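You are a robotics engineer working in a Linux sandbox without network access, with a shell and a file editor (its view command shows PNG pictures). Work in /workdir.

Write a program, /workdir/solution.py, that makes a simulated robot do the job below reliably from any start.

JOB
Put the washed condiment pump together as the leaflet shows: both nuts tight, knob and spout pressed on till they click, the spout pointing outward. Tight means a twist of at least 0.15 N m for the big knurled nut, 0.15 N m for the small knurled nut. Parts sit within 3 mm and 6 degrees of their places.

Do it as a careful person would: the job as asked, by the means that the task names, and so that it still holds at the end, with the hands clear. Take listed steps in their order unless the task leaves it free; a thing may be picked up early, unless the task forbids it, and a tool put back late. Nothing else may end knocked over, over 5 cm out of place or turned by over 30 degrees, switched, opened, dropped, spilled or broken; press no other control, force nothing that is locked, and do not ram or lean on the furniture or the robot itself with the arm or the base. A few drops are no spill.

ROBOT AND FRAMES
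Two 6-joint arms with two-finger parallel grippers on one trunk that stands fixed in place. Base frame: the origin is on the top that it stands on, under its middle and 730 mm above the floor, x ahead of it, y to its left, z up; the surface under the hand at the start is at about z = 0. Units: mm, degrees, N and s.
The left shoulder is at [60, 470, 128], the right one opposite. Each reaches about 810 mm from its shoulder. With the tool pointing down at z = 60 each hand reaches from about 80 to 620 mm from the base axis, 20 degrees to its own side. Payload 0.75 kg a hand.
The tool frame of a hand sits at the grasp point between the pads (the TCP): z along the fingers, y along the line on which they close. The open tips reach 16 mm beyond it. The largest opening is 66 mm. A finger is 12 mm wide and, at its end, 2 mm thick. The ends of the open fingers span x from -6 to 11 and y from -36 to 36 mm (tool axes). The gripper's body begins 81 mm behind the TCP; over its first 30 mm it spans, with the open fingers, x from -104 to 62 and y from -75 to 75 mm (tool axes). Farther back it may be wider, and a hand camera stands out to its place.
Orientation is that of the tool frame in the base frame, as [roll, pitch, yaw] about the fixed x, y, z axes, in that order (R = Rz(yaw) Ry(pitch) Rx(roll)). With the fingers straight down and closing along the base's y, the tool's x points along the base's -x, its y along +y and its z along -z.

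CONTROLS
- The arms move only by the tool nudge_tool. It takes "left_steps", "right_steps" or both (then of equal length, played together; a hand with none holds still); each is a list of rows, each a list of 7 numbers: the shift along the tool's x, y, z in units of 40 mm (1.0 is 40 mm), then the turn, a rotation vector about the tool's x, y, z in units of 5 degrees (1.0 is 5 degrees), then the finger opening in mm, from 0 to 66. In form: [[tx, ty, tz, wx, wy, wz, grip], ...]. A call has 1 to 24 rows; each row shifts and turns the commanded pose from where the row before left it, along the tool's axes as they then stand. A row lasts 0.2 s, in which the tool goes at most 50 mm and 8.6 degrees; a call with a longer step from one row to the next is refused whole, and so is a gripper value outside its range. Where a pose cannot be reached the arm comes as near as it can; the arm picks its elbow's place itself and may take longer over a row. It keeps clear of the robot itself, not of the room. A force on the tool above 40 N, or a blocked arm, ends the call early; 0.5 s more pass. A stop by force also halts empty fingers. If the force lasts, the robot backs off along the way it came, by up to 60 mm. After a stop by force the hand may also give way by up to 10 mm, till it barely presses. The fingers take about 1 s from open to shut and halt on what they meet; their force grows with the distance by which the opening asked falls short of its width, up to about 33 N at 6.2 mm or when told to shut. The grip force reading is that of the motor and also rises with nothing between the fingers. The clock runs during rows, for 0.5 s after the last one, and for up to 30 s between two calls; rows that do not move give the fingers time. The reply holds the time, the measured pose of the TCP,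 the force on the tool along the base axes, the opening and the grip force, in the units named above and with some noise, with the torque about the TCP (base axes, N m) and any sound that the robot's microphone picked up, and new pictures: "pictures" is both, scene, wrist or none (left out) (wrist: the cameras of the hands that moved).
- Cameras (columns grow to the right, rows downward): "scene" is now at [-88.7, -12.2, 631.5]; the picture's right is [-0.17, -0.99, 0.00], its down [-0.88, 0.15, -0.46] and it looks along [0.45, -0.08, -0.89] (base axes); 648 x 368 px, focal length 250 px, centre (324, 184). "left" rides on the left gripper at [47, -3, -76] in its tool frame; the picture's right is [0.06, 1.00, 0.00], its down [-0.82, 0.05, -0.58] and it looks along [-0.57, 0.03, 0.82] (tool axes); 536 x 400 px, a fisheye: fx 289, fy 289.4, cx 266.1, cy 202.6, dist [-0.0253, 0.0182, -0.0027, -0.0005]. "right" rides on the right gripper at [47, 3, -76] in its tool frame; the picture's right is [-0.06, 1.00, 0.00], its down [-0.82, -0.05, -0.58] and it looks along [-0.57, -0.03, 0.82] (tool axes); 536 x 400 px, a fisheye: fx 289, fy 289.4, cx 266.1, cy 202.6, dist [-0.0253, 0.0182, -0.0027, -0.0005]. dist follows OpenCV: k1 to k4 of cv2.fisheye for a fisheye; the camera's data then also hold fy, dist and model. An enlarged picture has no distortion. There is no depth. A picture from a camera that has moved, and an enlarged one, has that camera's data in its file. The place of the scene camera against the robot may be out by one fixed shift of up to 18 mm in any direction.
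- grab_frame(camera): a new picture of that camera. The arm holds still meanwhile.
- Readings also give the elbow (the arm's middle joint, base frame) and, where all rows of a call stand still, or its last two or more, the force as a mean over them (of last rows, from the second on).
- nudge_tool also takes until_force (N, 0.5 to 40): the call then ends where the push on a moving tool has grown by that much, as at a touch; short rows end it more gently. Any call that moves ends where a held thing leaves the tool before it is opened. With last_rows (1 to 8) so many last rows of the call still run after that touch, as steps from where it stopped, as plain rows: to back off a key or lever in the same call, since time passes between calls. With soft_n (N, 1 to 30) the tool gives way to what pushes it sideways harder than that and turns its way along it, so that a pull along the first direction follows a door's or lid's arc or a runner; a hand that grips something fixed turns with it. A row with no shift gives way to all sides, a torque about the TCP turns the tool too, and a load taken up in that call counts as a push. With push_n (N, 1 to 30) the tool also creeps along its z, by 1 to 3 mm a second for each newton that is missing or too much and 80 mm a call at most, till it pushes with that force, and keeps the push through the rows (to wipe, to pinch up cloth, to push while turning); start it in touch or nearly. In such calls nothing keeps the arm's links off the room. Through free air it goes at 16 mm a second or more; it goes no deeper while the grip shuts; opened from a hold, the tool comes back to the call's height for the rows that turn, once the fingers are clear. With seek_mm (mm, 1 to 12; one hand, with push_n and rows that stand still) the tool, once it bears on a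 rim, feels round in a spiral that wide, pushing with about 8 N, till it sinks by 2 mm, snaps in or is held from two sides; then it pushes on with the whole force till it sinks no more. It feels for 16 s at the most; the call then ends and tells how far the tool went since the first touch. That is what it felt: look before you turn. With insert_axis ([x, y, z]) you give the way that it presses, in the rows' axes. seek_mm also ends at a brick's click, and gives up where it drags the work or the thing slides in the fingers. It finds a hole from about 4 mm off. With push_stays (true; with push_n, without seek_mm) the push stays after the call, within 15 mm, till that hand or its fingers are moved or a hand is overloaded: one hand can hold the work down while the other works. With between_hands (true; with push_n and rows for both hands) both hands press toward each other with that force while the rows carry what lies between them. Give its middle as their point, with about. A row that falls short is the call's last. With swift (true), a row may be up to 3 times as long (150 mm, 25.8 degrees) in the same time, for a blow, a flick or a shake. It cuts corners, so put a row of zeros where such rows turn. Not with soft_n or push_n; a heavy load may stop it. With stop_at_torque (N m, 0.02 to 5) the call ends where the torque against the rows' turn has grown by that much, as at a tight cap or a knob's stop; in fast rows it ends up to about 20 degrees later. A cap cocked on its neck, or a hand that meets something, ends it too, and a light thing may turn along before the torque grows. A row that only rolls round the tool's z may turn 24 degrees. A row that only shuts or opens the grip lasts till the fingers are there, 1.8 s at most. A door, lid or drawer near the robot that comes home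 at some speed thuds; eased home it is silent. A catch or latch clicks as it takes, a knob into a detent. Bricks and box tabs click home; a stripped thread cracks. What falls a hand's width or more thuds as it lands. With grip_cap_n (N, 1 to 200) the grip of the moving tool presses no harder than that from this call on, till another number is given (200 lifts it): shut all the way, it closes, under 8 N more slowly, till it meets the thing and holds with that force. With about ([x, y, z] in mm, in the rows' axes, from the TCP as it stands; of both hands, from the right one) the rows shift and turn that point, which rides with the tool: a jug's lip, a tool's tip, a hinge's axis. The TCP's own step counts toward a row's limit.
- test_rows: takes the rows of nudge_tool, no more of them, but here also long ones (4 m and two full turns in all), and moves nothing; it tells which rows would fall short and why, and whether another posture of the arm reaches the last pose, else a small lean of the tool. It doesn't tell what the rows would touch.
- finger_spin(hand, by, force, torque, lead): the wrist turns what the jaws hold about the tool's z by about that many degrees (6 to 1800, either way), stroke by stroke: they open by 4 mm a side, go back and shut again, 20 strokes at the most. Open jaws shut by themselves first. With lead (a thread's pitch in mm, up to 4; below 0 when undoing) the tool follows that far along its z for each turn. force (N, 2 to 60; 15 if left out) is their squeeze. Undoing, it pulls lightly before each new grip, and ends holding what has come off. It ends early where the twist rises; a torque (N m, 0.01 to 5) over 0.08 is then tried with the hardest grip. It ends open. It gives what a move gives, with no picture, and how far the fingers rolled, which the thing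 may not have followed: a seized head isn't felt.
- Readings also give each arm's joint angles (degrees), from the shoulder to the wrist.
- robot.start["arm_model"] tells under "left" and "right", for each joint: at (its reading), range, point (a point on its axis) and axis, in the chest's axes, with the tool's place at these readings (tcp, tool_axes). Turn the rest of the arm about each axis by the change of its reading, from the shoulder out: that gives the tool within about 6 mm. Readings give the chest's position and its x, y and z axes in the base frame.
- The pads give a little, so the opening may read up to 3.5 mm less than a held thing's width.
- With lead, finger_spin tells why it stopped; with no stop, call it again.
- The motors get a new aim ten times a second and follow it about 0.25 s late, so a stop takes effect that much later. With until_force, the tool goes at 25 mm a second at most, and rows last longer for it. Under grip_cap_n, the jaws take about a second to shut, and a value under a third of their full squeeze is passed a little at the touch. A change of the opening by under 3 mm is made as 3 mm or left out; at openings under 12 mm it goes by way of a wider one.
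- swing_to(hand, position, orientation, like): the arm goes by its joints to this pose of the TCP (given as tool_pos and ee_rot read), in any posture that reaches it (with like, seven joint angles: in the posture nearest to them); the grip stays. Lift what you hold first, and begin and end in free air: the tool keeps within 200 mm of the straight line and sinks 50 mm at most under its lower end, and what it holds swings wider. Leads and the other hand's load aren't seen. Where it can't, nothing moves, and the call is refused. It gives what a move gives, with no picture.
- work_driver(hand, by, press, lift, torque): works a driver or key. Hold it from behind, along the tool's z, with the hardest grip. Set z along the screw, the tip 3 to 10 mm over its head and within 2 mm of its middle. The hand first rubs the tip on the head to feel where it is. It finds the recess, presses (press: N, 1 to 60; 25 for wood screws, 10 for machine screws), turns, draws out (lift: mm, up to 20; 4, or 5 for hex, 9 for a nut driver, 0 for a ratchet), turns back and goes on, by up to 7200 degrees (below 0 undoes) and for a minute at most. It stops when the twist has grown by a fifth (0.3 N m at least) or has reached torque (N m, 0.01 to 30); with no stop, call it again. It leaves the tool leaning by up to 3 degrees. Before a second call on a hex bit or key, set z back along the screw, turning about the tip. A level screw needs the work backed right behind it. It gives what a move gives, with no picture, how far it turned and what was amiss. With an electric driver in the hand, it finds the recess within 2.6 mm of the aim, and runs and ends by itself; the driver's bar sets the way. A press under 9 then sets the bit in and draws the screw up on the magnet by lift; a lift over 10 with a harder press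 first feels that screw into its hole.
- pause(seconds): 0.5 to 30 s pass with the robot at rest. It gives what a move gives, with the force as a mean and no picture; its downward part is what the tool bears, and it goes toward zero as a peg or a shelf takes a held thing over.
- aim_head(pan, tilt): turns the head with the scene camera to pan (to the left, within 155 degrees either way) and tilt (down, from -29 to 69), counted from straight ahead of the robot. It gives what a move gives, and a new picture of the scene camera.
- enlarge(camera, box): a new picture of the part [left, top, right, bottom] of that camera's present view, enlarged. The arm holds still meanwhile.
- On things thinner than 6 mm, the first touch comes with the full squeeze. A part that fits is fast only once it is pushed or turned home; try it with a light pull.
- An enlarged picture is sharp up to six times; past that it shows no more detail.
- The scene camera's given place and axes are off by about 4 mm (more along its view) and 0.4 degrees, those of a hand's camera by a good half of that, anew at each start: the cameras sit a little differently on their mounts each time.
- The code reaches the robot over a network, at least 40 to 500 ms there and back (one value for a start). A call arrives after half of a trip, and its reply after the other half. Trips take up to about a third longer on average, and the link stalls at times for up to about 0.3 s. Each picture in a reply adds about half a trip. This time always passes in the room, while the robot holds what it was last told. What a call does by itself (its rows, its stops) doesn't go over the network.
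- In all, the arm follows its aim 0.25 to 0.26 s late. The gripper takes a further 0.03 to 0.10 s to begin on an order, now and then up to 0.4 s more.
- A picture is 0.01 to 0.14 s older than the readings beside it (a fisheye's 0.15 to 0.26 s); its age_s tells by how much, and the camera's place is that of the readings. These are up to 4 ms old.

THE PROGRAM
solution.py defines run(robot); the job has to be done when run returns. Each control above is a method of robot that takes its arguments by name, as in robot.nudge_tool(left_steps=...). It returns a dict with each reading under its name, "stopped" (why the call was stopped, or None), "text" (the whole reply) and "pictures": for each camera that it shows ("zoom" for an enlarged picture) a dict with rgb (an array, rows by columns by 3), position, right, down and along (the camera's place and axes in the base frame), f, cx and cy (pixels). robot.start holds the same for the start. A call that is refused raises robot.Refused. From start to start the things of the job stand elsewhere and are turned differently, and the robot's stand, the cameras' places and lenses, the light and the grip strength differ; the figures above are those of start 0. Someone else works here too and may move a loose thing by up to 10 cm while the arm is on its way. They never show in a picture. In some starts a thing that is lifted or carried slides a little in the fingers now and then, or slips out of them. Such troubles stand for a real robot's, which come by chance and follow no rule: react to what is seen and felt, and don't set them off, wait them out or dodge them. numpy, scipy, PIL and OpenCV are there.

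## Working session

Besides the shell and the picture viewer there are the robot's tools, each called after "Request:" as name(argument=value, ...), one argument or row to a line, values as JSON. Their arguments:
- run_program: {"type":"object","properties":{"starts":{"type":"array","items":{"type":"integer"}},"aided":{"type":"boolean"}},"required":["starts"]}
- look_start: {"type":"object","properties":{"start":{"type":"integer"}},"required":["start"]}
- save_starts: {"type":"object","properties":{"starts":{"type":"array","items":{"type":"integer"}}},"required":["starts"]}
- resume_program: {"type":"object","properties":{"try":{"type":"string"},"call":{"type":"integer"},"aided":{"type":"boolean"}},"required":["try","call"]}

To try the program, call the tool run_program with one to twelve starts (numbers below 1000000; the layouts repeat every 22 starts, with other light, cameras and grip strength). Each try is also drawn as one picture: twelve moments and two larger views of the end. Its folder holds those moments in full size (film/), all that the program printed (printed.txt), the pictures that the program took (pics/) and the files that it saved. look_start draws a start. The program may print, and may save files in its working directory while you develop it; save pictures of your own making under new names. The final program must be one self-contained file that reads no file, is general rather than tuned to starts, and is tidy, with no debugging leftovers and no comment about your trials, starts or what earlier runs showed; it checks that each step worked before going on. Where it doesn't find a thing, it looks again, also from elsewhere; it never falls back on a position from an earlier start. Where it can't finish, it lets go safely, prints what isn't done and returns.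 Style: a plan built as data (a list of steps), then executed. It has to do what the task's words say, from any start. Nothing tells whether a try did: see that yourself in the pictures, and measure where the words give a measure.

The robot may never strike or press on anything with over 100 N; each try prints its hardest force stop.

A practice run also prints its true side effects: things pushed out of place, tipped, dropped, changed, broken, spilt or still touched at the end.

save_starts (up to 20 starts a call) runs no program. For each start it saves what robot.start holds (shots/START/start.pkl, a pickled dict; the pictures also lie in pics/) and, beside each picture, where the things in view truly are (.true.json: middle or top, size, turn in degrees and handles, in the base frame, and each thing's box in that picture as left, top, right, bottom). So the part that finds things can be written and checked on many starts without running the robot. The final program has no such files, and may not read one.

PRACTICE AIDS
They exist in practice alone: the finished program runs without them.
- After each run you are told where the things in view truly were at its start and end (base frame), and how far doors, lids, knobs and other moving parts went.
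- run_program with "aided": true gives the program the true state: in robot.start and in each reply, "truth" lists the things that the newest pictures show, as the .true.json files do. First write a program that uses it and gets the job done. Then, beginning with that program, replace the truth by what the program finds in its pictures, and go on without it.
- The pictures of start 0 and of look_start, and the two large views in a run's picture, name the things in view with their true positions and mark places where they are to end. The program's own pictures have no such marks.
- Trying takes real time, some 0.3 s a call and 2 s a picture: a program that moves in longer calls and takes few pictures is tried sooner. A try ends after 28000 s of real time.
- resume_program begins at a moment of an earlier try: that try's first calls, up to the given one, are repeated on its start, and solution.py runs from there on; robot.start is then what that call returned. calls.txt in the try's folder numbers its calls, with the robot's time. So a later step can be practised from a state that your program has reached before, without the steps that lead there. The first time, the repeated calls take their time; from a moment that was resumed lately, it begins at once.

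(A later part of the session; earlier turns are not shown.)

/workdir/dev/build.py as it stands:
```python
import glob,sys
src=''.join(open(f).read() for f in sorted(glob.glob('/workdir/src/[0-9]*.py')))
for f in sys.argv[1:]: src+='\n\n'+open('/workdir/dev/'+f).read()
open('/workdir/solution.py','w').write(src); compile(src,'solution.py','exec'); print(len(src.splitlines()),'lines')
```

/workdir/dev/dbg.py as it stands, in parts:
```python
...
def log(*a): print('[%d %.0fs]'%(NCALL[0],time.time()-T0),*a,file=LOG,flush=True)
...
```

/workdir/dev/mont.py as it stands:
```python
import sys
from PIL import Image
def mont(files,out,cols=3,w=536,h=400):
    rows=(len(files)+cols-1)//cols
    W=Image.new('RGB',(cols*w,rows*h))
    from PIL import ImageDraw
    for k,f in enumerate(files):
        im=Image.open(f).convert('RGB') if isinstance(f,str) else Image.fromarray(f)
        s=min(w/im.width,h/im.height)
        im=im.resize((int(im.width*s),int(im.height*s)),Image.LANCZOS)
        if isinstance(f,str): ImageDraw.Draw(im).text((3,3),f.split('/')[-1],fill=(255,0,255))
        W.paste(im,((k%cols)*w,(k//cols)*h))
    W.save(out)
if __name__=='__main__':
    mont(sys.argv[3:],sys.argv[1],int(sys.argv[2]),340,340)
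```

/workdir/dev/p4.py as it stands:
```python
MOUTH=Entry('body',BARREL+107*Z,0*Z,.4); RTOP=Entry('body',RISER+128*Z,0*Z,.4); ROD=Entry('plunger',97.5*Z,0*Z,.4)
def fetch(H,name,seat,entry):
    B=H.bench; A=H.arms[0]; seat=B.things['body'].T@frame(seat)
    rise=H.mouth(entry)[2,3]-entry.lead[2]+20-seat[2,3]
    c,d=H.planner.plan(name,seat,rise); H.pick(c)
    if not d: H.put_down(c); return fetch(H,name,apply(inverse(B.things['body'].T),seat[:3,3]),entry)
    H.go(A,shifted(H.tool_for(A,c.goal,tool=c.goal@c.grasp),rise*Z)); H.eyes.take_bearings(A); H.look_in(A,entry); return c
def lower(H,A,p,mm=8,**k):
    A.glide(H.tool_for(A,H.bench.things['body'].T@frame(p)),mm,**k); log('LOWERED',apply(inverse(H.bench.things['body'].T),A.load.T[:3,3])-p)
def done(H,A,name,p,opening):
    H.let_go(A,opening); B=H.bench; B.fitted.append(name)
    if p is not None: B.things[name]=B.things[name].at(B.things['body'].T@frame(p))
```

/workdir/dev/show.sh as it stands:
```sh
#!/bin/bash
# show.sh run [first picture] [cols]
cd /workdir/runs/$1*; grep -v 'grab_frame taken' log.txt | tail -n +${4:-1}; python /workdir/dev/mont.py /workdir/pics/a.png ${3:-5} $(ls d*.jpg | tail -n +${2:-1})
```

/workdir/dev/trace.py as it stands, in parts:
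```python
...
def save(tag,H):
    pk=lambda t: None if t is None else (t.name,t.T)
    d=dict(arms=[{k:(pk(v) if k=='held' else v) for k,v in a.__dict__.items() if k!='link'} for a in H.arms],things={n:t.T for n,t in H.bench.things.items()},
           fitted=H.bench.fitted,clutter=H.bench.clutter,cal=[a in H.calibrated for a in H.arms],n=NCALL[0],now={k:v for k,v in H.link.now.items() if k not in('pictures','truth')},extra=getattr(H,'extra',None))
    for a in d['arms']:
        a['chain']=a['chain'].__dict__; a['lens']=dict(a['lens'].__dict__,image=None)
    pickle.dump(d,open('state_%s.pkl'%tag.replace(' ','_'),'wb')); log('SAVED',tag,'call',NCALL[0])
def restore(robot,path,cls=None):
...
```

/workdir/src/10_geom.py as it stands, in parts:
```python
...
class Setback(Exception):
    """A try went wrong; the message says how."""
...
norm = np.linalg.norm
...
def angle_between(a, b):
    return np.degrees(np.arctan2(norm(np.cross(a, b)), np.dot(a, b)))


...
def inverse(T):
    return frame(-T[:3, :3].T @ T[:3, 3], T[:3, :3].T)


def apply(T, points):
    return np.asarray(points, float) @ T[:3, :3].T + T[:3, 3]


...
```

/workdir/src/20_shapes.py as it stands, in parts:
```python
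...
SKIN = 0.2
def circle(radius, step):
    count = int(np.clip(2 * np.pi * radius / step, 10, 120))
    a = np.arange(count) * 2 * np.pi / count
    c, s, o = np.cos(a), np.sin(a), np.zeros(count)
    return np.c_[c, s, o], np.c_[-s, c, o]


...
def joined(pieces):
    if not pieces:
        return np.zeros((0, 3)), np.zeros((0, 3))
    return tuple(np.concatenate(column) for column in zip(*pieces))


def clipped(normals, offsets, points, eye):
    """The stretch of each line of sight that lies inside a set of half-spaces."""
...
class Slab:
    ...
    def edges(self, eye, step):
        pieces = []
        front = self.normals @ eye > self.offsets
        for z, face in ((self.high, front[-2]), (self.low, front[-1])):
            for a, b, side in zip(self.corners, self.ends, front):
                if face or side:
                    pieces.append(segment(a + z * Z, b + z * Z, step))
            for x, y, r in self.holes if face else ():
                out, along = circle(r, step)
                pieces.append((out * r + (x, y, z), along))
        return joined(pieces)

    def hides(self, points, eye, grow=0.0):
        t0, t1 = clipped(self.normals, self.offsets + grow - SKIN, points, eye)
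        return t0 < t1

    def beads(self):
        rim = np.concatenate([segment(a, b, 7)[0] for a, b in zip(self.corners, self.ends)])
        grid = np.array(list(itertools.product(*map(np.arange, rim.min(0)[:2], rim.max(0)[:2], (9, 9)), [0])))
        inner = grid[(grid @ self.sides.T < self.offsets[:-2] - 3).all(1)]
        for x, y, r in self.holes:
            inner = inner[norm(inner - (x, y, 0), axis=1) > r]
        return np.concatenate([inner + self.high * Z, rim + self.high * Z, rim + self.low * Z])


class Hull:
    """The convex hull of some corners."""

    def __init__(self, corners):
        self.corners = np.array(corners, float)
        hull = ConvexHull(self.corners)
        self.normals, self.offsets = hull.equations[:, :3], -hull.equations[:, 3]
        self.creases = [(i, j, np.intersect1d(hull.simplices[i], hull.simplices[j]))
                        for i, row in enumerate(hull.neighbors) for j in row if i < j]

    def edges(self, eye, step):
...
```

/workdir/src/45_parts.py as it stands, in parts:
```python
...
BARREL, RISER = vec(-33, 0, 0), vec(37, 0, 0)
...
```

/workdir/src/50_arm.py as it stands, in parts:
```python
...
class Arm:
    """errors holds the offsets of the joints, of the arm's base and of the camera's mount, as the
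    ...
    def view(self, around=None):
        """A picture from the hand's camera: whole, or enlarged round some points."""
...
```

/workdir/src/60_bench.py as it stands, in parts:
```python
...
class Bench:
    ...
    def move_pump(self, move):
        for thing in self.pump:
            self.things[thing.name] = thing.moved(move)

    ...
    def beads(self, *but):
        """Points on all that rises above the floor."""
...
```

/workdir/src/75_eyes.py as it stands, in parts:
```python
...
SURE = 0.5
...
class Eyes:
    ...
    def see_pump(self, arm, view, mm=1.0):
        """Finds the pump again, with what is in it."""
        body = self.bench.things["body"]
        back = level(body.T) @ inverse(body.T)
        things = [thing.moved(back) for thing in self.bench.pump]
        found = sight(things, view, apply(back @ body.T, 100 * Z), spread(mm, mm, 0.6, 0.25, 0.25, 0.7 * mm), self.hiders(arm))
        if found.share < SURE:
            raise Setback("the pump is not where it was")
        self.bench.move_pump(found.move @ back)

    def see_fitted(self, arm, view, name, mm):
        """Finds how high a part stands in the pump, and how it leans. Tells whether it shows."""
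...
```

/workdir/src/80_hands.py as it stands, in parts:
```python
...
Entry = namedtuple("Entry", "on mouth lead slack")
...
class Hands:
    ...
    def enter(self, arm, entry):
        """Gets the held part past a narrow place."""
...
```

```bash
cd /workdir; dev/show.sh 029 1 6 14 | cut -c1-190
```

```text
[0 2s] peg 0.8573717948717948 [354.78  73.41  -0.04]
[5 6s] go right [ 49.39   3.34  74.07  -0.15 103.08  49.08] miss [-0.03 -0.92 -0.31 -0.46  0.2   0.28] lag [ 0.01 -0.61 -0.4   0.09 -0.18  0.19]
[6 8s]   cal right 0.85 905 [-4.05  1.85  7.88  2.76  1.63 -2.14] 
[7 10s] go right [ 52.15  16.74  64.96  -3.3   99.36 -30.45] miss [ 1.19  1.6  -1.48 -0.13 -0.17 -0.23] lag [-0.06 -0.85 -0.22  0.22 -0.12  0.01]
[8 12s]   cal right 0.71 860 [ 0.03 -2.28 -0.17  0.1   0.05 -0.01] 
[9 13s] go right [ 67.65  31.33  46.92 -18.39 104.4  -88.99] miss [-1.38  0.11 -1.43 -0.22  0.23  0.19] lag [-0.12 -0.86 -0.36  0.14 -0.13  0.05]
[10 15s]   cal right 0.74 871 [ 0.07 -0.97 -1.25  0.13  0.28  0.11] 
[12 19s] go right [ 34.46 -12.48 106.39  16.71  85.42  90.14] miss [-0.95 -0.84  0.98  0.37 -0.57 -0.07] lag [-0.11 -0.45 -0.65  0.14  0.16  0.12]
[13 20s]   cal right 0.84 825 [-0.32 -0.78 -0.56  0.04 -0.07 -0.12] 
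[13 20s] SAVED cal call 13
[13 21s] PLAN inlet ball direct right cost 3.6 open 35 tilt -20.0 [54.39 38.2  74.1  -4.41 48.76  1.07] [ 46.45  -4.15 117.6   -5.78  47.68   4.77] [ 330.36 -204.6   105.98]
[14 24s] go right [54.3  31.56 76.01 -4.28 53.92  1.24] miss [ 1.67 -0.13 -3.48 -0.25  0.38 -0.37] lag [-0.   -0.83 -0.35  0.08 -0.02  0.02]
[15 25s]   cal right 0.66 601 [-0.71 -1.17 -0.68 -0.05  0.01 -0.02] 
[16 26s]   see inlet ball 0.89 [-0.09 -0.08  0.81  0.   -0.   -0.  ] d001_see_inlet_ball.jpg
[17 27s]     glide miss [ 1.54 -0.41 -3.2  -0.11 -0.07 -0.13] F [1.9 2.6 1. ]
[18 29s]   cal right 0.57 514 [-0.18 -0.29 -0.06 -0.01  0.03 -0.02] d002_cal.jpg
[19 30s]   see inlet ball 0.89 [ 0.21 -0.1  -0.4   0.   -0.   -0.  ] d003_see_inlet_ball.jpg
[20 31s]     glide miss [-1.96 -0.11  1.12 -0.08  0.13  0.08] F [-3.9 -5.3 -0.4]
[21 31s]     inch miss [-0.8   0.03 -0.77] [ 0.18 -0.26 -0.1 ] F [3.2 4.2 0.7]
[22 32s]     inch miss [-0.59 -0.29 -1.18] [ 0.12 -0.35 -0.01] F [-0.2  0.5 -1.8]
[23 33s]     grip 0 17.3 32.6
[24 34s]     glide miss [-1.13 -0.84 -6.46 -0.58  0.41  0.1 ] F [ 4.1  5.1 -1.3]
[25 35s]   see_load inlet ball 0.93 [-0.34  0.05  0.14 -0.09  0.08  0.01] d004_see_load_inlet_ball.jpg
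[26 38s] go right [ 46.31  -6.62 115.17  -5.91  51.78   4.41] miss [ 1.02 -1.46  5.18  0.59 -0.36  0.04] lag [ 0.23 -0.84 -0.5  -0.28  0.    0.54]
[27 39s]   cal right 0.76 836 [-0.07  0.06  0.04  0.02 -0.01  0.05] 
[28 41s]   pump 0.74 570 [-0.12 -0.27  0.88 -0.21  0.11 -0.03] d005_pump.jpg
[28 41s]   see_load inlet ball 0.88 [ 0.09  0.04 -0.11  0.03 -0.05 -0.01] d006_see_load_inlet_ball.jpg
[28 41s] OFFSET {} [ 1.12 -0.94 24.4 ] lean 0.8
[29 42s]     glide miss [-0.06 -0.89  0.86  0.06 -0.18  0.03] F [-0.3  0.3  0.2]
[29 42s] LOWERED [ 0.08 -0.86  0.87]
[30 44s]     inch miss [-0.74  0.92 -0.47] [-0.2   0.44 -0.49] F [ 0.7  0.9 -0.8]
[31 45s]     grip 27 27.2 0.0
[32 46s]     glide miss [-0.22  1.84  1.1   0.17 -0.07 -0.12] F [1.9 2.9 0.7]
[32 46s] SAVED ball call 32
[32 47s] PLAN spring direct right cost 5.5 open 44 tilt -40.0 [ 60.03  42.36  64.96 -20.78  35.98  24.67] [  30.26   23.54   85.53   25.95   99.66 -135.37] [ 330.23 -204.95   68.94]
[33 49s] go right [ 61.47  32.78  74.01 -21.58  37.4   26.43] miss [-3.1   1.36 -2.33 -0.35  0.42 -0.09] lag [-0.15 -0.93 -0.28 -0.13 -0.33 -0.03]
[34 51s]   cal right 0.61 646 [-0.29 -0.22 -0.08  0.05  0.05  0.01] 
[35 53s]   see spring 0.68 [-0.49  0.62 -0.13 -0.07  0.12 26.59] d007_see_spring.jpg
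[36 54s]     glide miss [ 2.05 -0.56  0.39  0.07  0.22 -0.09] F [-1.8 -1.9  0.7]
[37 55s]   cal right 0.54 620 [0. 0. 0. 0. 0. 0.] d008_cal.jpg
[38 56s]   see spring 0.67 [ 0.08 -0.15  0.24  0.14  0.09  7.92] d009_see_spring.jpg
[39 58s]     glide miss [ 0.38 -1.33 -0.85 -0.21 -0.22 -0.12] F [0.3 0.7 0.9]
[40 59s]     inch miss [-0.34 -0.28 -2.28] [ 0.12 -0.54  0.34] F [ 1.2  0.3 -0.2]
[41 60s]     inch miss [-0.73  0.02 -2.86] [ 0.18 -0.78  0.69] F [ 2.2  2.6 -0.5]
[42 60s]     inch miss [ 0.5  -0.51 -3.11] [ 0.54 -0.76 -0.04] F [1.2 2.9 0.4]
[43 61s]     grip 0 27.2 32.7
[44 63s]     glide miss [-0.03  0.09 -6.59 -0.33  0.41  0.13] F [-1.   0.  -2.3]
[45 64s]   see_load spring 0.69 [ 0.14  0.42  0.36 -0.13  0.01 -4.28] d010_see_load_spring.jpg
[47 72s] go right [  30.17   20.41   78.26   27.09  108.27 -130.29] miss [-0.11 -0.17  4.61 -0.14 -1.11 -0.08] lag [-0.08 -1.1  -0.21  0.01 -0.1  -0.04]
[48 74s]   cal right 0.79 419 [ 0.16 -0.11 -0.18  0.08  0.13 -0.  ] 
[49 75s]   pump 0.88 158 [-0.08  0.03  1.15 -0.04  0.03 -0.34] d011_pump.jpg
[49 75s]   see_load spring 0.67 [ 0.06 -0.04  0.06 -0.06  0.15  3.5 ] d012_see_load_spring.jpg
[49 75s] OFFSET {} [ 1.3  -0.29 24.41] lean 0.8
[50 77s]     glide miss [-1.35 -0.43  0.13 -0.11 -0.29 -0.14] F [2.1 1.1 0.8]
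[51 78s]   pump 0.88 226 [ 0.34 -0.09  1.26  0.01 -0.06 -0.23] d013_pump.jpg
[51 78s]   see_load spring 0.67 [-0.04 -0.   -0.02 -0.01  0.03 -0.24] d014_see_load_spring.jpg
[51 78s] OFFSET {} [-1.37 -0.5   6.02] lean 0.3
[52 79s]     inch miss [ 0.29 -0.1   0.07] [-0.29 -0.29 -0.09] F [0.8 0.8 0.3]
[53 81s]     inch miss [ 0.54 -0.26  2.67] [-0.24  0.02  0.3 ] F [-3.2 -1.8  0.2]
[54 82s]   pump 0.89 234 [-0.26 -0.04  1.37  0.01 -0.02 -0.04] d015_pump.jpg
[54 82s]   see_load spring 0.63 [-0.    0.06  0.04  0.08  0.    3.05] d016_see_load_spring.jpg
[54 82s] OFFSET {} [ 0.68 -0.19 -0.42] lean 0.2
[55 83s]   pump 0.89 234 [-0.06 -0.02  1.39  0.02 -0.04 -0.01] d017_pump.jpg
[55 83s]   see_touching spring 0.69 [-0.18  0.11 -0.1   0.02  0.1   6.35] d018_see_touching_spring.jpg
[55 83s] OFFSET {'touching': True} [ 0.95 -0.26 -0.1 ] lean 0.1
[56 84s]     inch miss [-0.1  -0.6  -0.58] [-0.17  0.29  0.06] F [-2.5 -2.6 -1.9]
[57 86s]     inch miss [0.87 0.25 0.73] [0.25 0.41 0.72] F [-3.  -0.5 -1.6]
[58 87s]     glide miss [ 0.78  0.98  0.53 -0.02 -0.03  0.02] F [-1.   0.  -1.4]
[59 88s]   pump 0.87 254 [ 0.    0.44  1.5   0.03 -0.01  0.52] d019_pump.jpg
[59 88s]   see_load spring 0.66 [-0.35  0.13 -0.33  0.04  0.14 -5.42] d020_see_load_spring.jpg
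[59 88s] OFFSET {} [ 0.41  0.92 -5.94] lean 0.1
[60 90s]     glide miss [ 0.27 -0.22  1.24 -0.02 -0.29 -0.04] F [-0.4  1.1 -0.8]
[60 90s] LOWERED [ 0.59 -0.19  1.21]
[61 91s]     grip 36 36.0 0.0
[62 92s]     glide miss [ 1.3  -0.58  0.46  0.13 -0.09 -0.04] F [-0.6 -0.2 -0.7]
[62 92s] SAVED spring call 62
[62 94s] PLAN plunger direct right cost 1.5 open 27 tilt -10.0 [ 82.91  21.43  89.81  -0.59  60.08 -17.16] [ 44.47  -0.38 104.24  -1.19  67.29 -14.14] [ 330.22 -204.84   79.5 ]
[63 97s] go right [ 82.65  17.19  85.78  -0.48  68.4  -17.1 ] miss [-0.78  2.33 -1.31 -0.01  0.24  0.04] lag [-0.06 -1.09 -0.08  0.09  0.04 -0.04]
[64 99s]   cal right 0.81 378 [0.23 0.62 0.39 0.06 0.01 0.02] 
[65 100s]   see plunger 0.84 [-0.62 -0.05  1.09  0.37  0.02  0.01] d021_see_plunger.jpg
[66 101s]     glide miss [-0.68 -1.17  0.99 -0.26  0.15 -0.04] F [ 0.4  1.2 -0.1]
[67 102s]   cal right 0.83 306 [-0.03  0.08  0.1   0.01  0.01  0.01] 
[68 104s]   see plunger 0.84 [-0.17 -0.02  0.18  0.16  0.03  0.01] d022_see_plunger.jpg
[69 105s]     glide miss [ 0.04 -0.35 -0.4   0.09 -0.06  0.23] F [1.4 4.4 1.2]
[70 106s]     inch miss [ 0.51 -0.58  0.46] [ 0.03 -0.07  0.16] F [ 0.3 -1.2 -0.7]
[71 107s]     grip 0 10.5 32.7
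[72 109s]     glide miss [-0.18 -1.25 -4.41 -0.44  0.1  -0.08] F [ 1.3  5.9 -0.7]
[73 110s]   see_load plunger 0.81 [-0.27 -0.03 -0.02  0.24  0.01  0.  ] d023_see_load_plunger.jpg
[74 113s] go right [ 44.53  -2.4   96.22  -1.38  76.8  -13.69] miss [-1.03 -0.46  4.36  0.38 -0.33  0.01] lag [-0.08 -0.75 -0.37  0.03 -0.1   0.04]
[75 115s]   cal right 0.82 684 [ 0.   -0.01  0.02 -0.01  0.01  0.01] 
[76 116s]   pump 0.75 501 [ 0.01  0.2   0.86 -0.14 -0.03  0.1 ] d024_pump.jpg
[76 116s]   see_load plunger 0.86 [ 0.03  0.01  0.14 -0.   -0.05 -0.  ] d025_see_load_plunger.jpg
[76 116s] OFFSET {} [-0.54 -0.12 25.15] lean 0.6
[76 116s] SAVED plunger_held call 76
[77 118s]     glide miss [ 0.94 -0.49  0.84 -0.12 -0.07 -0.16] F [ 1.2  1.  -0.6]
[78 119s]   pump 0.70 504 [-0.1   0.16  0.71 -0.15  0.   -0.  ] d026_pump.jpg
[78 119s]   see_load plunger 0.84 [ 0.01 -0.05  0.06  0.   -0.02  0.  ] d027_see_load_plunger.jpg
[78 119s] OFFSET {} [ 1.1  -0.63  7.03] lean 0.3
[79 121s]     inch miss [0.05 0.21 0.68] [-0.29  0.48 -0.04] F [0.1 1.  0.4]
[80 122s]     inch miss [-0.22  0.24  0.01] [-0.76  1.12  0.5 ] F [2.2 1.9 1.4]
[81 123s]     glide miss [-0.24 -0.71 -2.69  0.01  0.18 -0.1 ] F [ 3.5  2.7 -0.3]
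[82 124s]   pump 0.70 495 [-0.11  0.29  0.41 -0.25  0.03 -0.01] d028_pump.jpg
[82 124s]   see_load plunger 0.81 [ 0.47  0.29 -0.05  0.21 -0.34 -0.  ] d029_see_load_plunger.jpg
[82 124s] OFFSET {} [ 0.08 -0.44 -8.45] lean 0.2
[83 126s]     glide miss [ 0.26 -0.18 -2.   -0.06  0.18 -0.19] F [-0.2 -0.2 -1.7]
[83 126s] LOWERED [ 0.02 -0.26 -2.  ]
[84 127s]     grip 24 23.8 0.1
[85 128s]     glide miss [-1.61 -0.84  0.45  0.18 -0.06  0.15] F [-0.4 -0.5  0. ]
[86 129s]   pump 0.78 840 [-0.06  0.43  0.62 -0.16  0.08  0.01] d030_pump.jpg
[86 129s]   see_fitted plunger 0.76 [-0.1  -0.02  1.14  0.33 -0.2  -0.  ] d031_see_fitted_plunger.jpg
[86 129s] [-33.1   -0.03  77.13]
[86 129s] SAVED plunger call 86
```

View /workdir/pics/a.png

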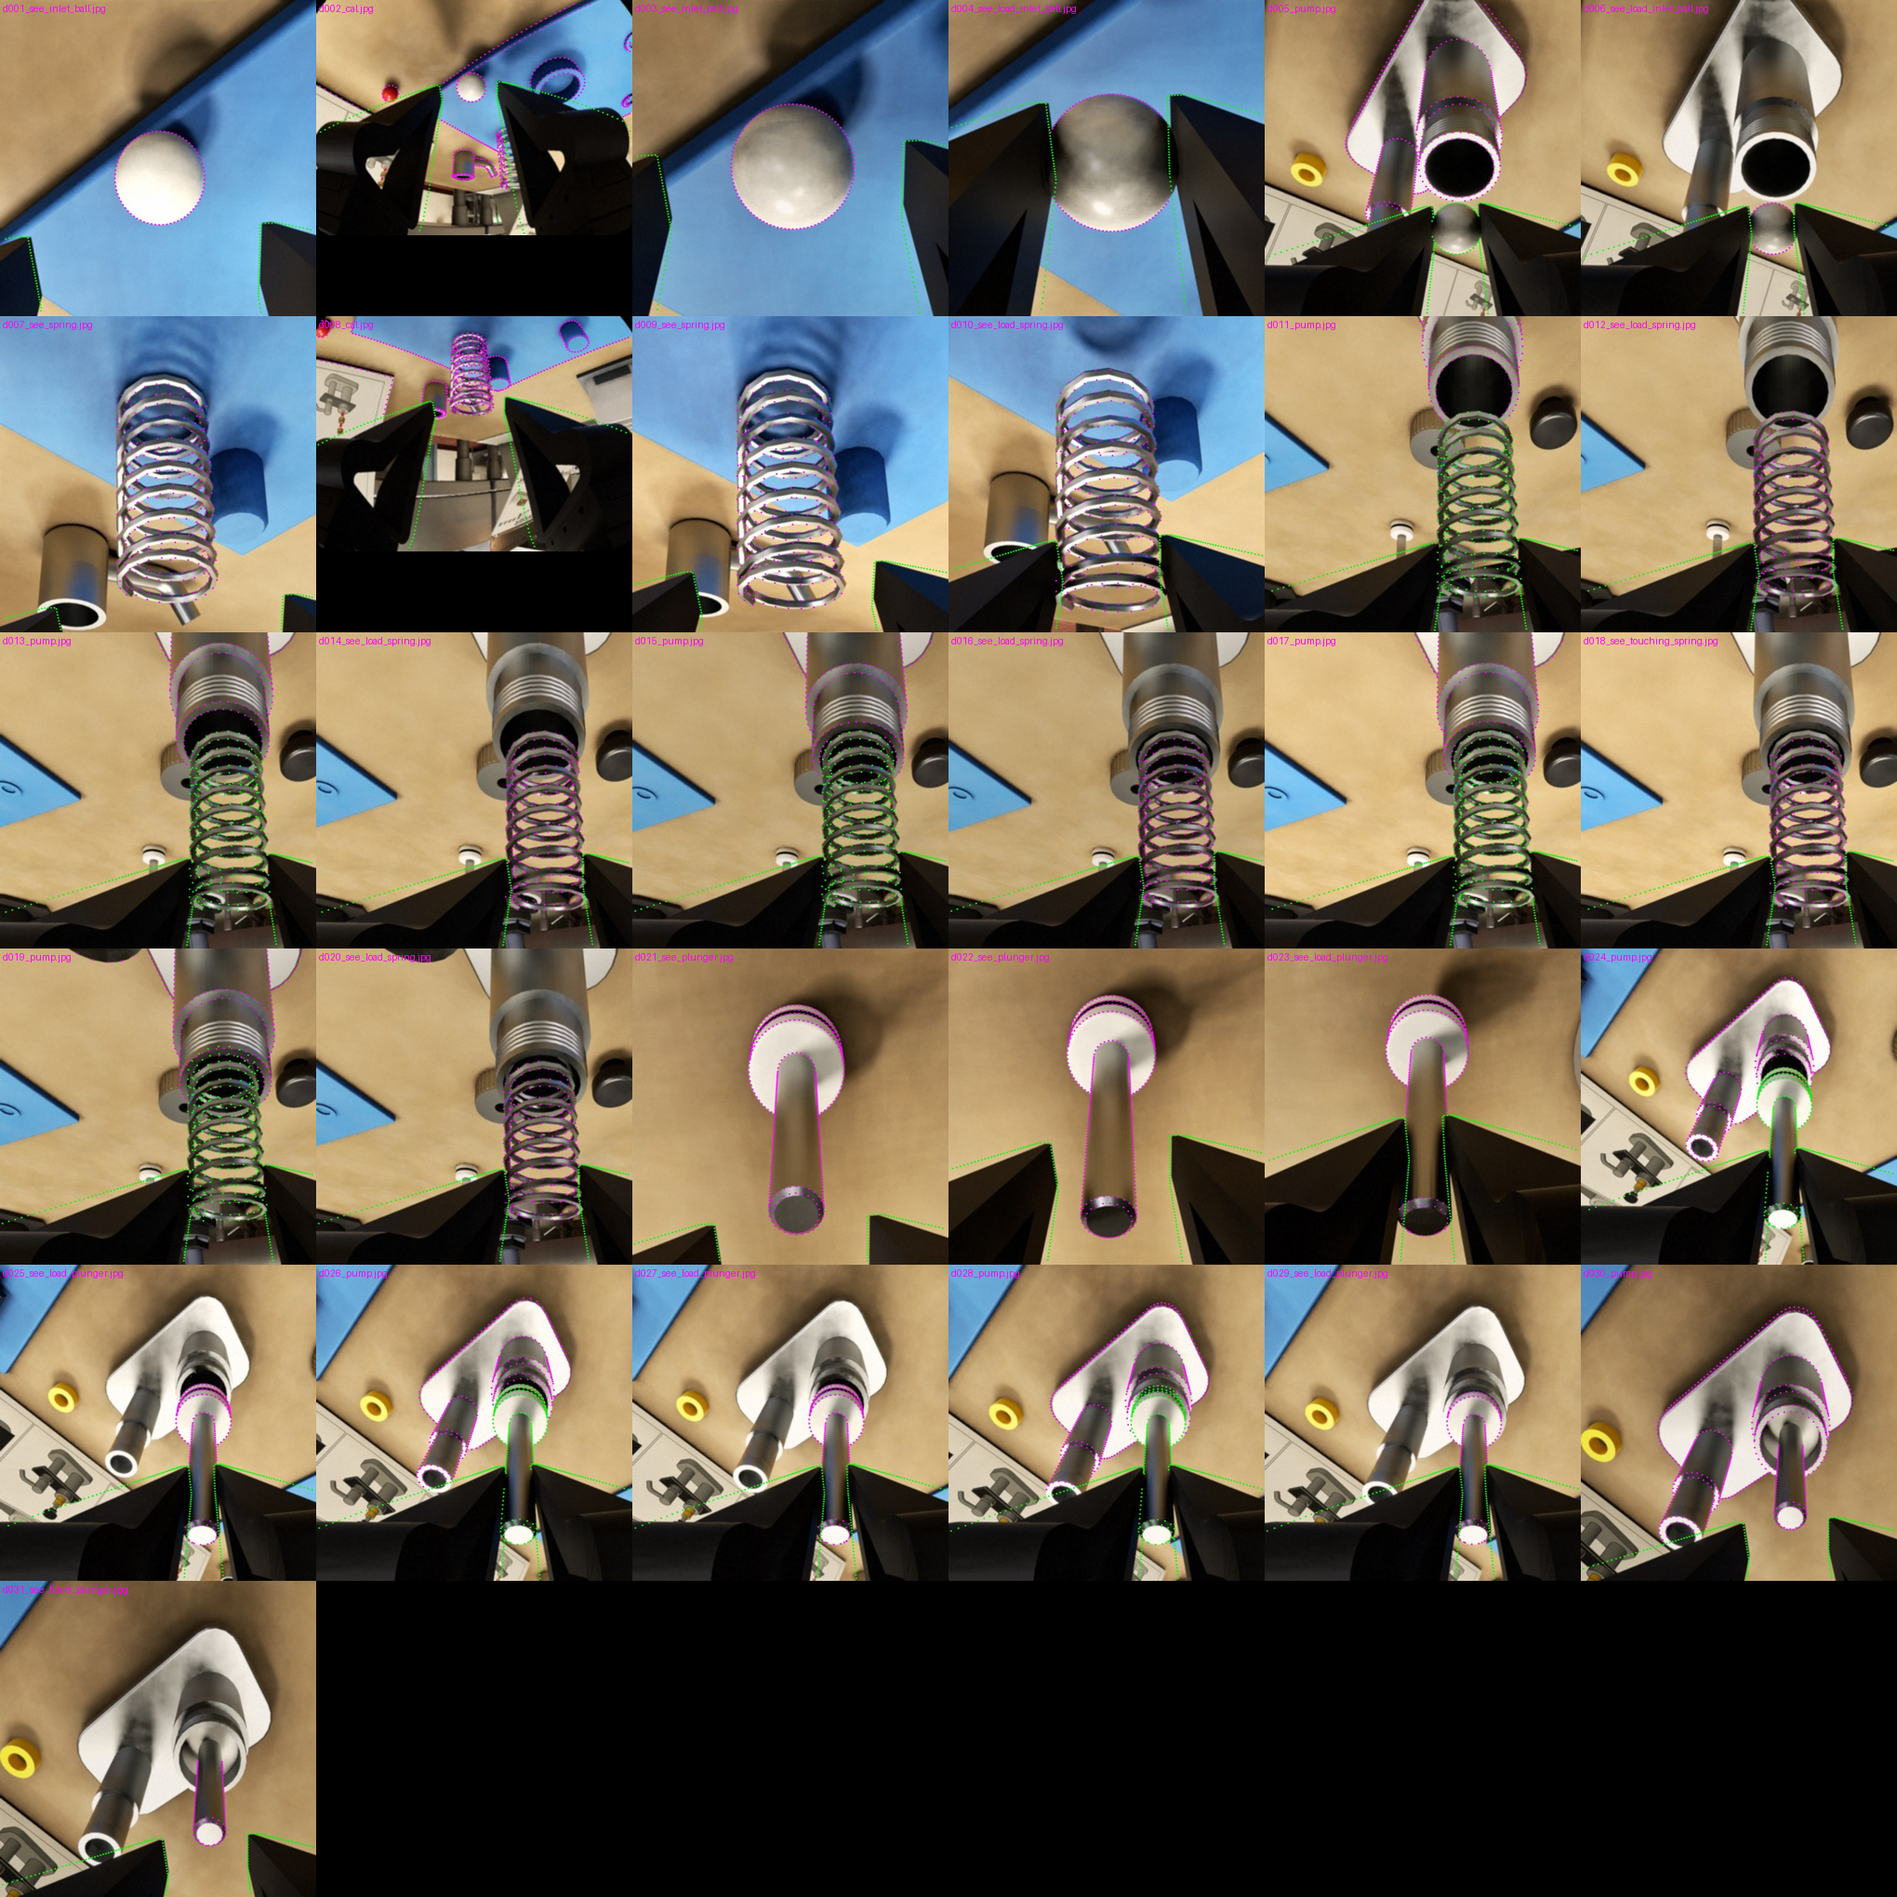

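```bash
cd /workdir/runs/029_start0; ls | head -20 | tr '\n' ' '; sed -n 20,28p calls.txt | cut -c1-600
```

```text
calls.txt d001.pkl d001_see_inlet_ball.jpg d002.pkl d002_cal.jpg d003.pkl d003_see_inlet_ball.jpg d004.pkl d004_see_load_inlet_ball.jpg d005.pkl d005_pump.jpg d006.pkl d006_see_load_inlet_ball.jpg d007.pkl d007_see_spring.jpg d008.pkl d008_cal.jpg d009.pkl d009_see_spring.jpg d010.pkl 20 39.4 s nudge_tool
21 41.3 s nudge_tool
22 42.7 s nudge_tool
23 43.9 s nudge_tool
24 45.7 s nudge_tool
25 45.7 s enlarge
26 49.7 s nudge_tool
27 49.8 s grab_frame
28 50.2 s enlarge
```

```bash
cd /workdir; cat >> dev/trace.py <<'EOF'

_follow=Arm.follow
def follow(self,path,learn=0.6,ease=True,**k):
    b=self.q; lag=self.lag.copy(); r=_follow(self,path,learn,ease,**k)
    pickle.dump((self.side,inspect.stack()[1].function,b,np.array(path),lag,self.q,None if self.held is None else self.held.name,learn,r['stopped']),open('moves.pkl','ab')); return r
Arm.follow=follow
EOF
cat > dev/p5.py <<'EOF'
def look_fitted(H,A,name,mm=5):
    B=H.bench; V=A.view(np.concatenate([t.beads() for t in B.pump])); H.eyes.see_pump(A,V); H.eyes.see_fitted(A,V,name,mm); log('FITTED',name,apply(inverse(B.things['body'].T),B.things[name].T[:3,3]),angle_between(B.things[name].axis,Z))
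def run(robot):
    H=restore(robot,'029_start0/state_plunger.pkl'); A=H.arms[0]; B=H.bench
    E1=Entry('body',RISER+128*Z,RISER,.7); E2=Entry('body',BARREL+107*Z,BARREL,.7)
    c=fetch(H,'cover plate',85*Z,Entry('body',175*Z,0*Z,5)); save('plate_held',H)
    lower(H,A,145*Z); H.enter(A,E1); save('plate1',H); H.enter(A,E2); lower(H,A,88*Z,4); done(H,A,'cover plate',85*Z,66); look_fitted(H,A,'cover plate'); save('plate',H)
    c=fetch(H,'small nut',RISER+100*Z,RTOP); save('snut_held',H); H.enter(A,RTOP); lower(H,A,RISER+114*Z,4); done(H,A,'small nut',RISER+105*Z,41); look_fitted(H,A,'small nut'); save('snut',H)
    E=Entry('plunger',97.5*Z,17*Z,.4)
    c=fetch(H,'big nut',BARREL+100*Z,ROD); save('bnut_held',H)
EOF
python dev/build.py dbg.py trace.py p4.py p5.py; cat > dev/show.sh <<'EOF'
#!/bin/bash
# show.sh run 'grep -v pattern' ; pics.sh run cols files...
cd /workdir/runs/$1*; grep -v 'grab_frame taken' log.txt | grep -vE "${2:-zzzz}" | sed -E 's/ +/ /g; s/\[ /[/g; s/ \]/]/g' | cut -c1-200
EOF
cat > dev/pics.sh <<'EOF'
#!/bin/bash
cd /workdir/runs/$1*; c=$2; shift; shift; f=""; for k in "$@"; do f="$f $(ls d$(printf %03d $k)_*.jpg)"; done; python /workdir/dev/mont.py /workdir/pics/a.png $c $f
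EOF
chmod +x dev/*.sh
```

```text
1571 lines
```

Request:
resume_program(
  try="029_start0",
  call=86,
  aided=true,
)

```text
start 0: the program crashed; ended at 157 s after 14 calls; force stops 0; side effects: sp cover is still touched; picture: runs/030_start0/film.png
truly, at the start (base frame, mm): pump body middle [364.0, -208.0, 64.0], turned -5.0 degrees; inlet ball middle [406.0, -9.0, 18.0], turned 36.0 degrees; outlet ball middle [464.0, -43.0, 7.0], turned -135.0 degrees; spring middle [428.0, 75.0, 37.0], turned -17.0 degrees; plunger middle [116.0, 1.0, 49.0], turned -24.0 degrees; cover plate middle [451.0, -407.0, 24.0], turned -91.0 degrees; portion collar middle [267.0, -455.0, 16.0], turned 30.0 degrees; portion collar middle [467.0, -265.0, 8.0], turned 19.0 degrees; big knurled nut middle [231.0, -126.0, 11.0], turned -151.0 degrees; small knurled nut middle [331.0, -313.0, 15.0], turned -177.0 degrees; plunger knob middle [213.0, -224.0, 13.0], turned 66.0 degrees; pump spout middle [511.0, 121.0, 17.0], turned 95.0 degrees; divider middle [334.0, 380.0, 36.0], turned -90.0 degrees; dispenser lid middle [439.0, 540.0, 18.0], turned -90.0 degrees; divider middle [334.0, 347.0, 36.0], turned -90.0 degrees; label dispenser middle [304.0, 540.0, 35.0], turned -90.0 degrees
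truly, at the end (base frame, mm): pump body middle [364.0, -208.0, 64.0], turned -5.0 degrees; inlet ball middle [330.0, -204.0, 28.0], turned 25.0 degrees; outlet ball middle [464.0, -43.0, 7.0], turned -135.0 degrees; spring middle [329.0, -204.0, 47.0], turned 94.0 degrees; plunger middle [331.0, -205.0, 125.0], turned -65.0 degrees; cover plate middle [363.0, -208.0, 201.0], turned -5.0 degrees; portion collar middle [267.0, -455.0, 16.0], turned 30.0 degrees; portion collar middle [467.0, -265.0, 8.0], turned 19.0 degrees; big knurled nut middle [231.0, -126.0, 11.0], turned -151.0 degrees; small knurled nut middle [331.0, -313.0, 15.0], turned -177.0 degrees; plunger knob middle [213.0, -224.0, 13.0], turned 66.0 degrees; pump spout middle [511.0, 121.0, 17.0], turned 95.0 degrees; divider middle [334.0, 380.0, 36.0], turned -90.0 degrees; leaflet middle [608.0, -170.0, 133.0], turned -90.0 degrees; label dispenser middle [304.0, 540.0, 35.0], turned -90.0 degrees; divider middle [334.0, 347.0, 36.0], turned -90.0 degrees
Traceback (most recent call last):
  File "solution.py", line 1567, in run
    c=fetch(H,'cover plate',85*Z,Entry('body',175*Z,0*Z,5)); save('plate_held',H)
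  File "solution.py", line 1554, in fetch
    H.go(A,shifted(H.tool_for(A,c.goal,tool=c.goal@c.grasp),rise*Z)); H.eyes.take_bearings(A); H.look_in(A,entry); return c
                                                                                               ~~~~~~~~~^^^^^^^^^
  File "solution.py", line 1494, in g
    try: r=f(self,*a,**k)
           ~^^^^^^^^^^^^^
  File "solution.py", line 1433, in look_in
    self.eyes.see_pump(arm, view)
    ~~~~~~~~~~~~~~~~~~^^^^^^^^^^^
  File "solution.py", line 1313, in see_pump
    raise Setback("the pump is not where it was")
<run_path>.Setback: the pump is not where it was
```

```bash
cd /workdir; dev/show.sh 030; dev/pics.sh 030 4 1 2 3 4
```

```text
[86 80s] PLAN cover plate direct right cost 1.8 open 66 tilt -10.0 [5.67 17.33 106.49 8.7 56.76 -93.2] [38.74 17.69 91.96 3.39 78.95 -141.04] [362.83 -207.58 85.62]
[87 82s] go right [4.38 12.16 102.05 7.51 66.33 -92.2] miss [0.51 0.17 1.9 -0.11 -0.08 -0.05] lag [-0.05 -0.53 -0.42 0.09 -0.18 -0.1]
[88 84s] cal right 0.72 911 [0.16 -0.06 -0.36 0.04 0.04 0.02] 
[89 85s] see cover plate 0.88 [-1.75 -0.35 0.93 -0.22 0.09 -0.05] d001_see_cover_plate.jpg
[90 86s] glide miss [-1.32 0.3 -1.94 -0.16 0.07 -0.19] F [-3.7 -0.5 -0.9]
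[91 88s] cal right 0.65 827 [-0.55 -0.04 0.26 -0.03 -0.04 -0.04] 
[92 89s] see cover plate 0.81 [0.53 -0.07 0.07 0.1 -0.17 -0.19] d002_see_cover_plate.jpg
[93 90s] glide miss [0.54 -0.02 -1.45 0.08 -0.09 0.1] F [-1.7 1. -1.1]
[94 91s] inch miss [0.29 0. 1.01] [0.27 0.21 0.28] F [-6.5 0.6 0.2]
[95 92s] grip 0 57.1 32.2
[96 94s] glide miss [-0.96 -0.07 -2.15 0.05 0.34 0.2] F [0.4 1.1 -1.6]
[97 95s] see_load cover plate 0.87 [-0.33 -0.14 0.03 0.12 -0.04 0.07] d003_see_load_cover_plate.jpg
[98 100s] go right [38.82 13.99 75.42 3.31 99.25 -138.57] miss [-0.8 -0.88 1.93 0.08 -0.06 -0.28] lag [-0.05 -0.59 -0.77 -0. 0.07 -0.06]
[99 101s] cal right 0.87 454 [0.25 0.04 -0.02 -0.01 0. -0.] 
[100 103s] pump 0.00 0 [0. 0. 0. 0. 0. 0.] d004_pump.jpg
[100 103s] SETBACK in look_in the pump is not where it was
```

View /workdir/pics/a.png

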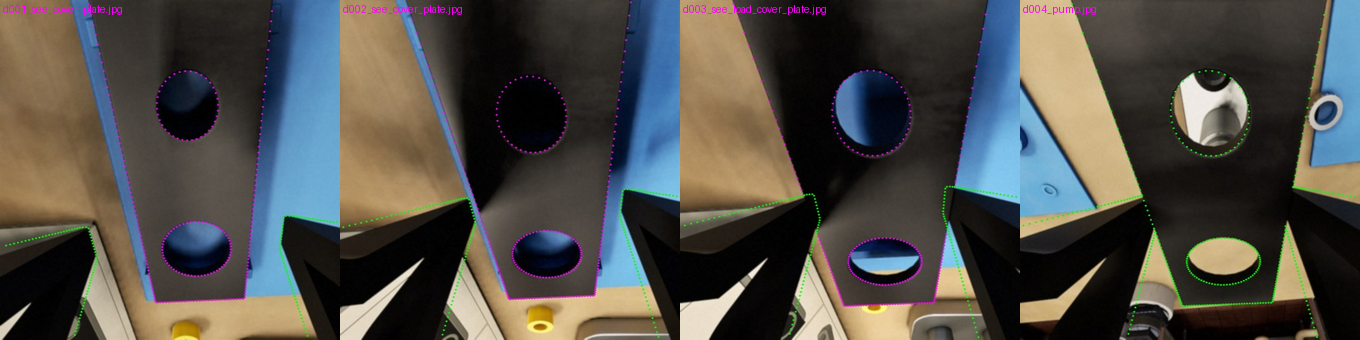

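```bash
cd /workdir; python - <<'EOF'
p='/workdir/src/20_shapes.py'; s=open(p).read()
s=s.replace('''            for x, y, r in self.holes if face else ():
                out, along = circle(r, step)
                pieces.append((out * r + (x, y, z), along))
        return joined(pieces)

    def hides(self, points, eye, grow=0.0):
        t0, t1 = clipped(self.normals, self.offsets + grow - SKIN, points, eye)
        return t0 < t1
''','''            for x, y, r in self.holes:
                out, along = circle(r, step)
                rim = out * r + (x, y, z)
                seen = ~self.hides(rim, eye)
                pieces.append((rim[seen], along[seen]))
        return joined(pieces)

    def hides(self, points, eye, grow=0.0):
        t0, t1 = clipped(self.normals, self.offsets + grow - SKIN, points, eye)
        hidden = t0 < t1
        for x, y, r in self.holes:
            off = [norm((points + t[:, None] * (eye - points))[:, :2] - (x, y), axis=1) for t in (t0, t1)]
            hidden &= np.maximum(*off) > r - grow + SKIN
        return hidden
''')
open(p,'w').write(s)
p='/workdir/src/75_eyes.py'; s=open(p).read()
s=s.replace('''        if found.share < SURE:
            raise Setback("the pump is not where it was")
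        self.bench.move_pump(found.move @ back)
''','''        if found.share >= SURE:
            self.bench.move_pump(found.move @ back)
        elif found.count > 100:
            raise Setback("the pump is not where it was")
''')
open(p,'w').write(s)
EOF
python dev/build.py dbg.py trace.py p4.py p5.py
```

```text
1578 lines
```

Request:
resume_program(
  try="029_start0",
  call=86,
  aided=true,
)

```text
start 0: the program crashed; ended at 297 s after 120 calls; force stops 0; side effects: none; picture: runs/031_start0/film.png
truly, at the start (base frame, mm): pump body middle [364.0, -208.0, 64.0], turned -5.0 degrees; inlet ball middle [406.0, -9.0, 18.0], turned 36.0 degrees; outlet ball middle [464.0, -43.0, 7.0], turned -135.0 degrees; spring middle [428.0, 75.0, 37.0], turned -17.0 degrees; plunger middle [116.0, 1.0, 49.0], turned -24.0 degrees; cover plate middle [451.0, -407.0, 24.0], turned -91.0 degrees; portion collar middle [267.0, -455.0, 16.0], turned 30.0 degrees; portion collar middle [467.0, -265.0, 8.0], turned 19.0 degrees; big knurled nut middle [231.0, -126.0, 11.0], turned -151.0 degrees; small knurled nut middle [331.0, -313.0, 15.0], turned -177.0 degrees; plunger knob middle [213.0, -224.0, 13.0], turned 66.0 degrees; pump spout middle [511.0, 121.0, 17.0], turned 95.0 degrees; divider middle [334.0, 380.0, 36.0], turned -90.0 degrees; dispenser lid middle [439.0, 540.0, 18.0], turned -90.0 degrees; divider middle [334.0, 347.0, 36.0], turned -90.0 degrees; label dispenser middle [304.0, 540.0, 35.0], turned -90.0 degrees
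truly, at the end (base frame, mm): pump body middle [363.0, -208.0, 64.0], turned -5.0 degrees; outlet ball middle [464.0, -43.0, 7.0], turned -135.0 degrees; cover plate middle [363.0, -207.0, 89.0], turned -5.0 degrees; portion collar middle [267.0, -455.0, 16.0], turned 30.0 degrees; portion collar middle [467.0, -265.0, 8.0], turned 19.0 degrees; big knurled nut middle [303.0, -118.0, 11.0], turned -149.0 degrees; small knurled nut middle [400.0, -211.0, 106.0], turned 63.0 degrees; plunger knob middle [213.0, -224.0, 13.0], turned 66.0 degrees; pump spout middle [511.0, 121.0, 17.0], turned 95.0 degrees; peg board middle [355.0, 73.0, 16.0], turned -92.0 degrees; divider middle [334.0, 380.0, 36.0], turned -90.0 degrees; label dispenser middle [304.0, 540.0, 35.0], turned -90.0 degrees; divider middle [334.0, 347.0, 36.0], turned -90.0 degrees; dispenser lid middle [439.0, 540.0, 18.0], turned -90.0 degrees; divider middle [334.0, 314.0, 36.0], turned -90.0 degrees; drying board middle [377.0, -406.0, 10.0], turned -91.0 degrees
Traceback (most recent call last):
  File "solution.py", line 1578, in run
    c=fetch(H,'big nut',BARREL+100*Z,ROD); save('bnut_held',H)
  File "solution.py", line 1559, in fetch
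    c,d=H.planner.plan(name,seat,rise); H.pick(c)
                                        ~~~~~~^^^
  File "solution.py", line 1389, in pick
    T = self.eyes.see(arm, name, 2.0) @ T
        ~~~~~~~~~~~~~^^^^^^^^^^^^^^^^
  File "solution.py", line 1285, in see
    raise Setback(f"the {name} is not where it was")
<run_path>.Setback: the big nut is not where it was
```

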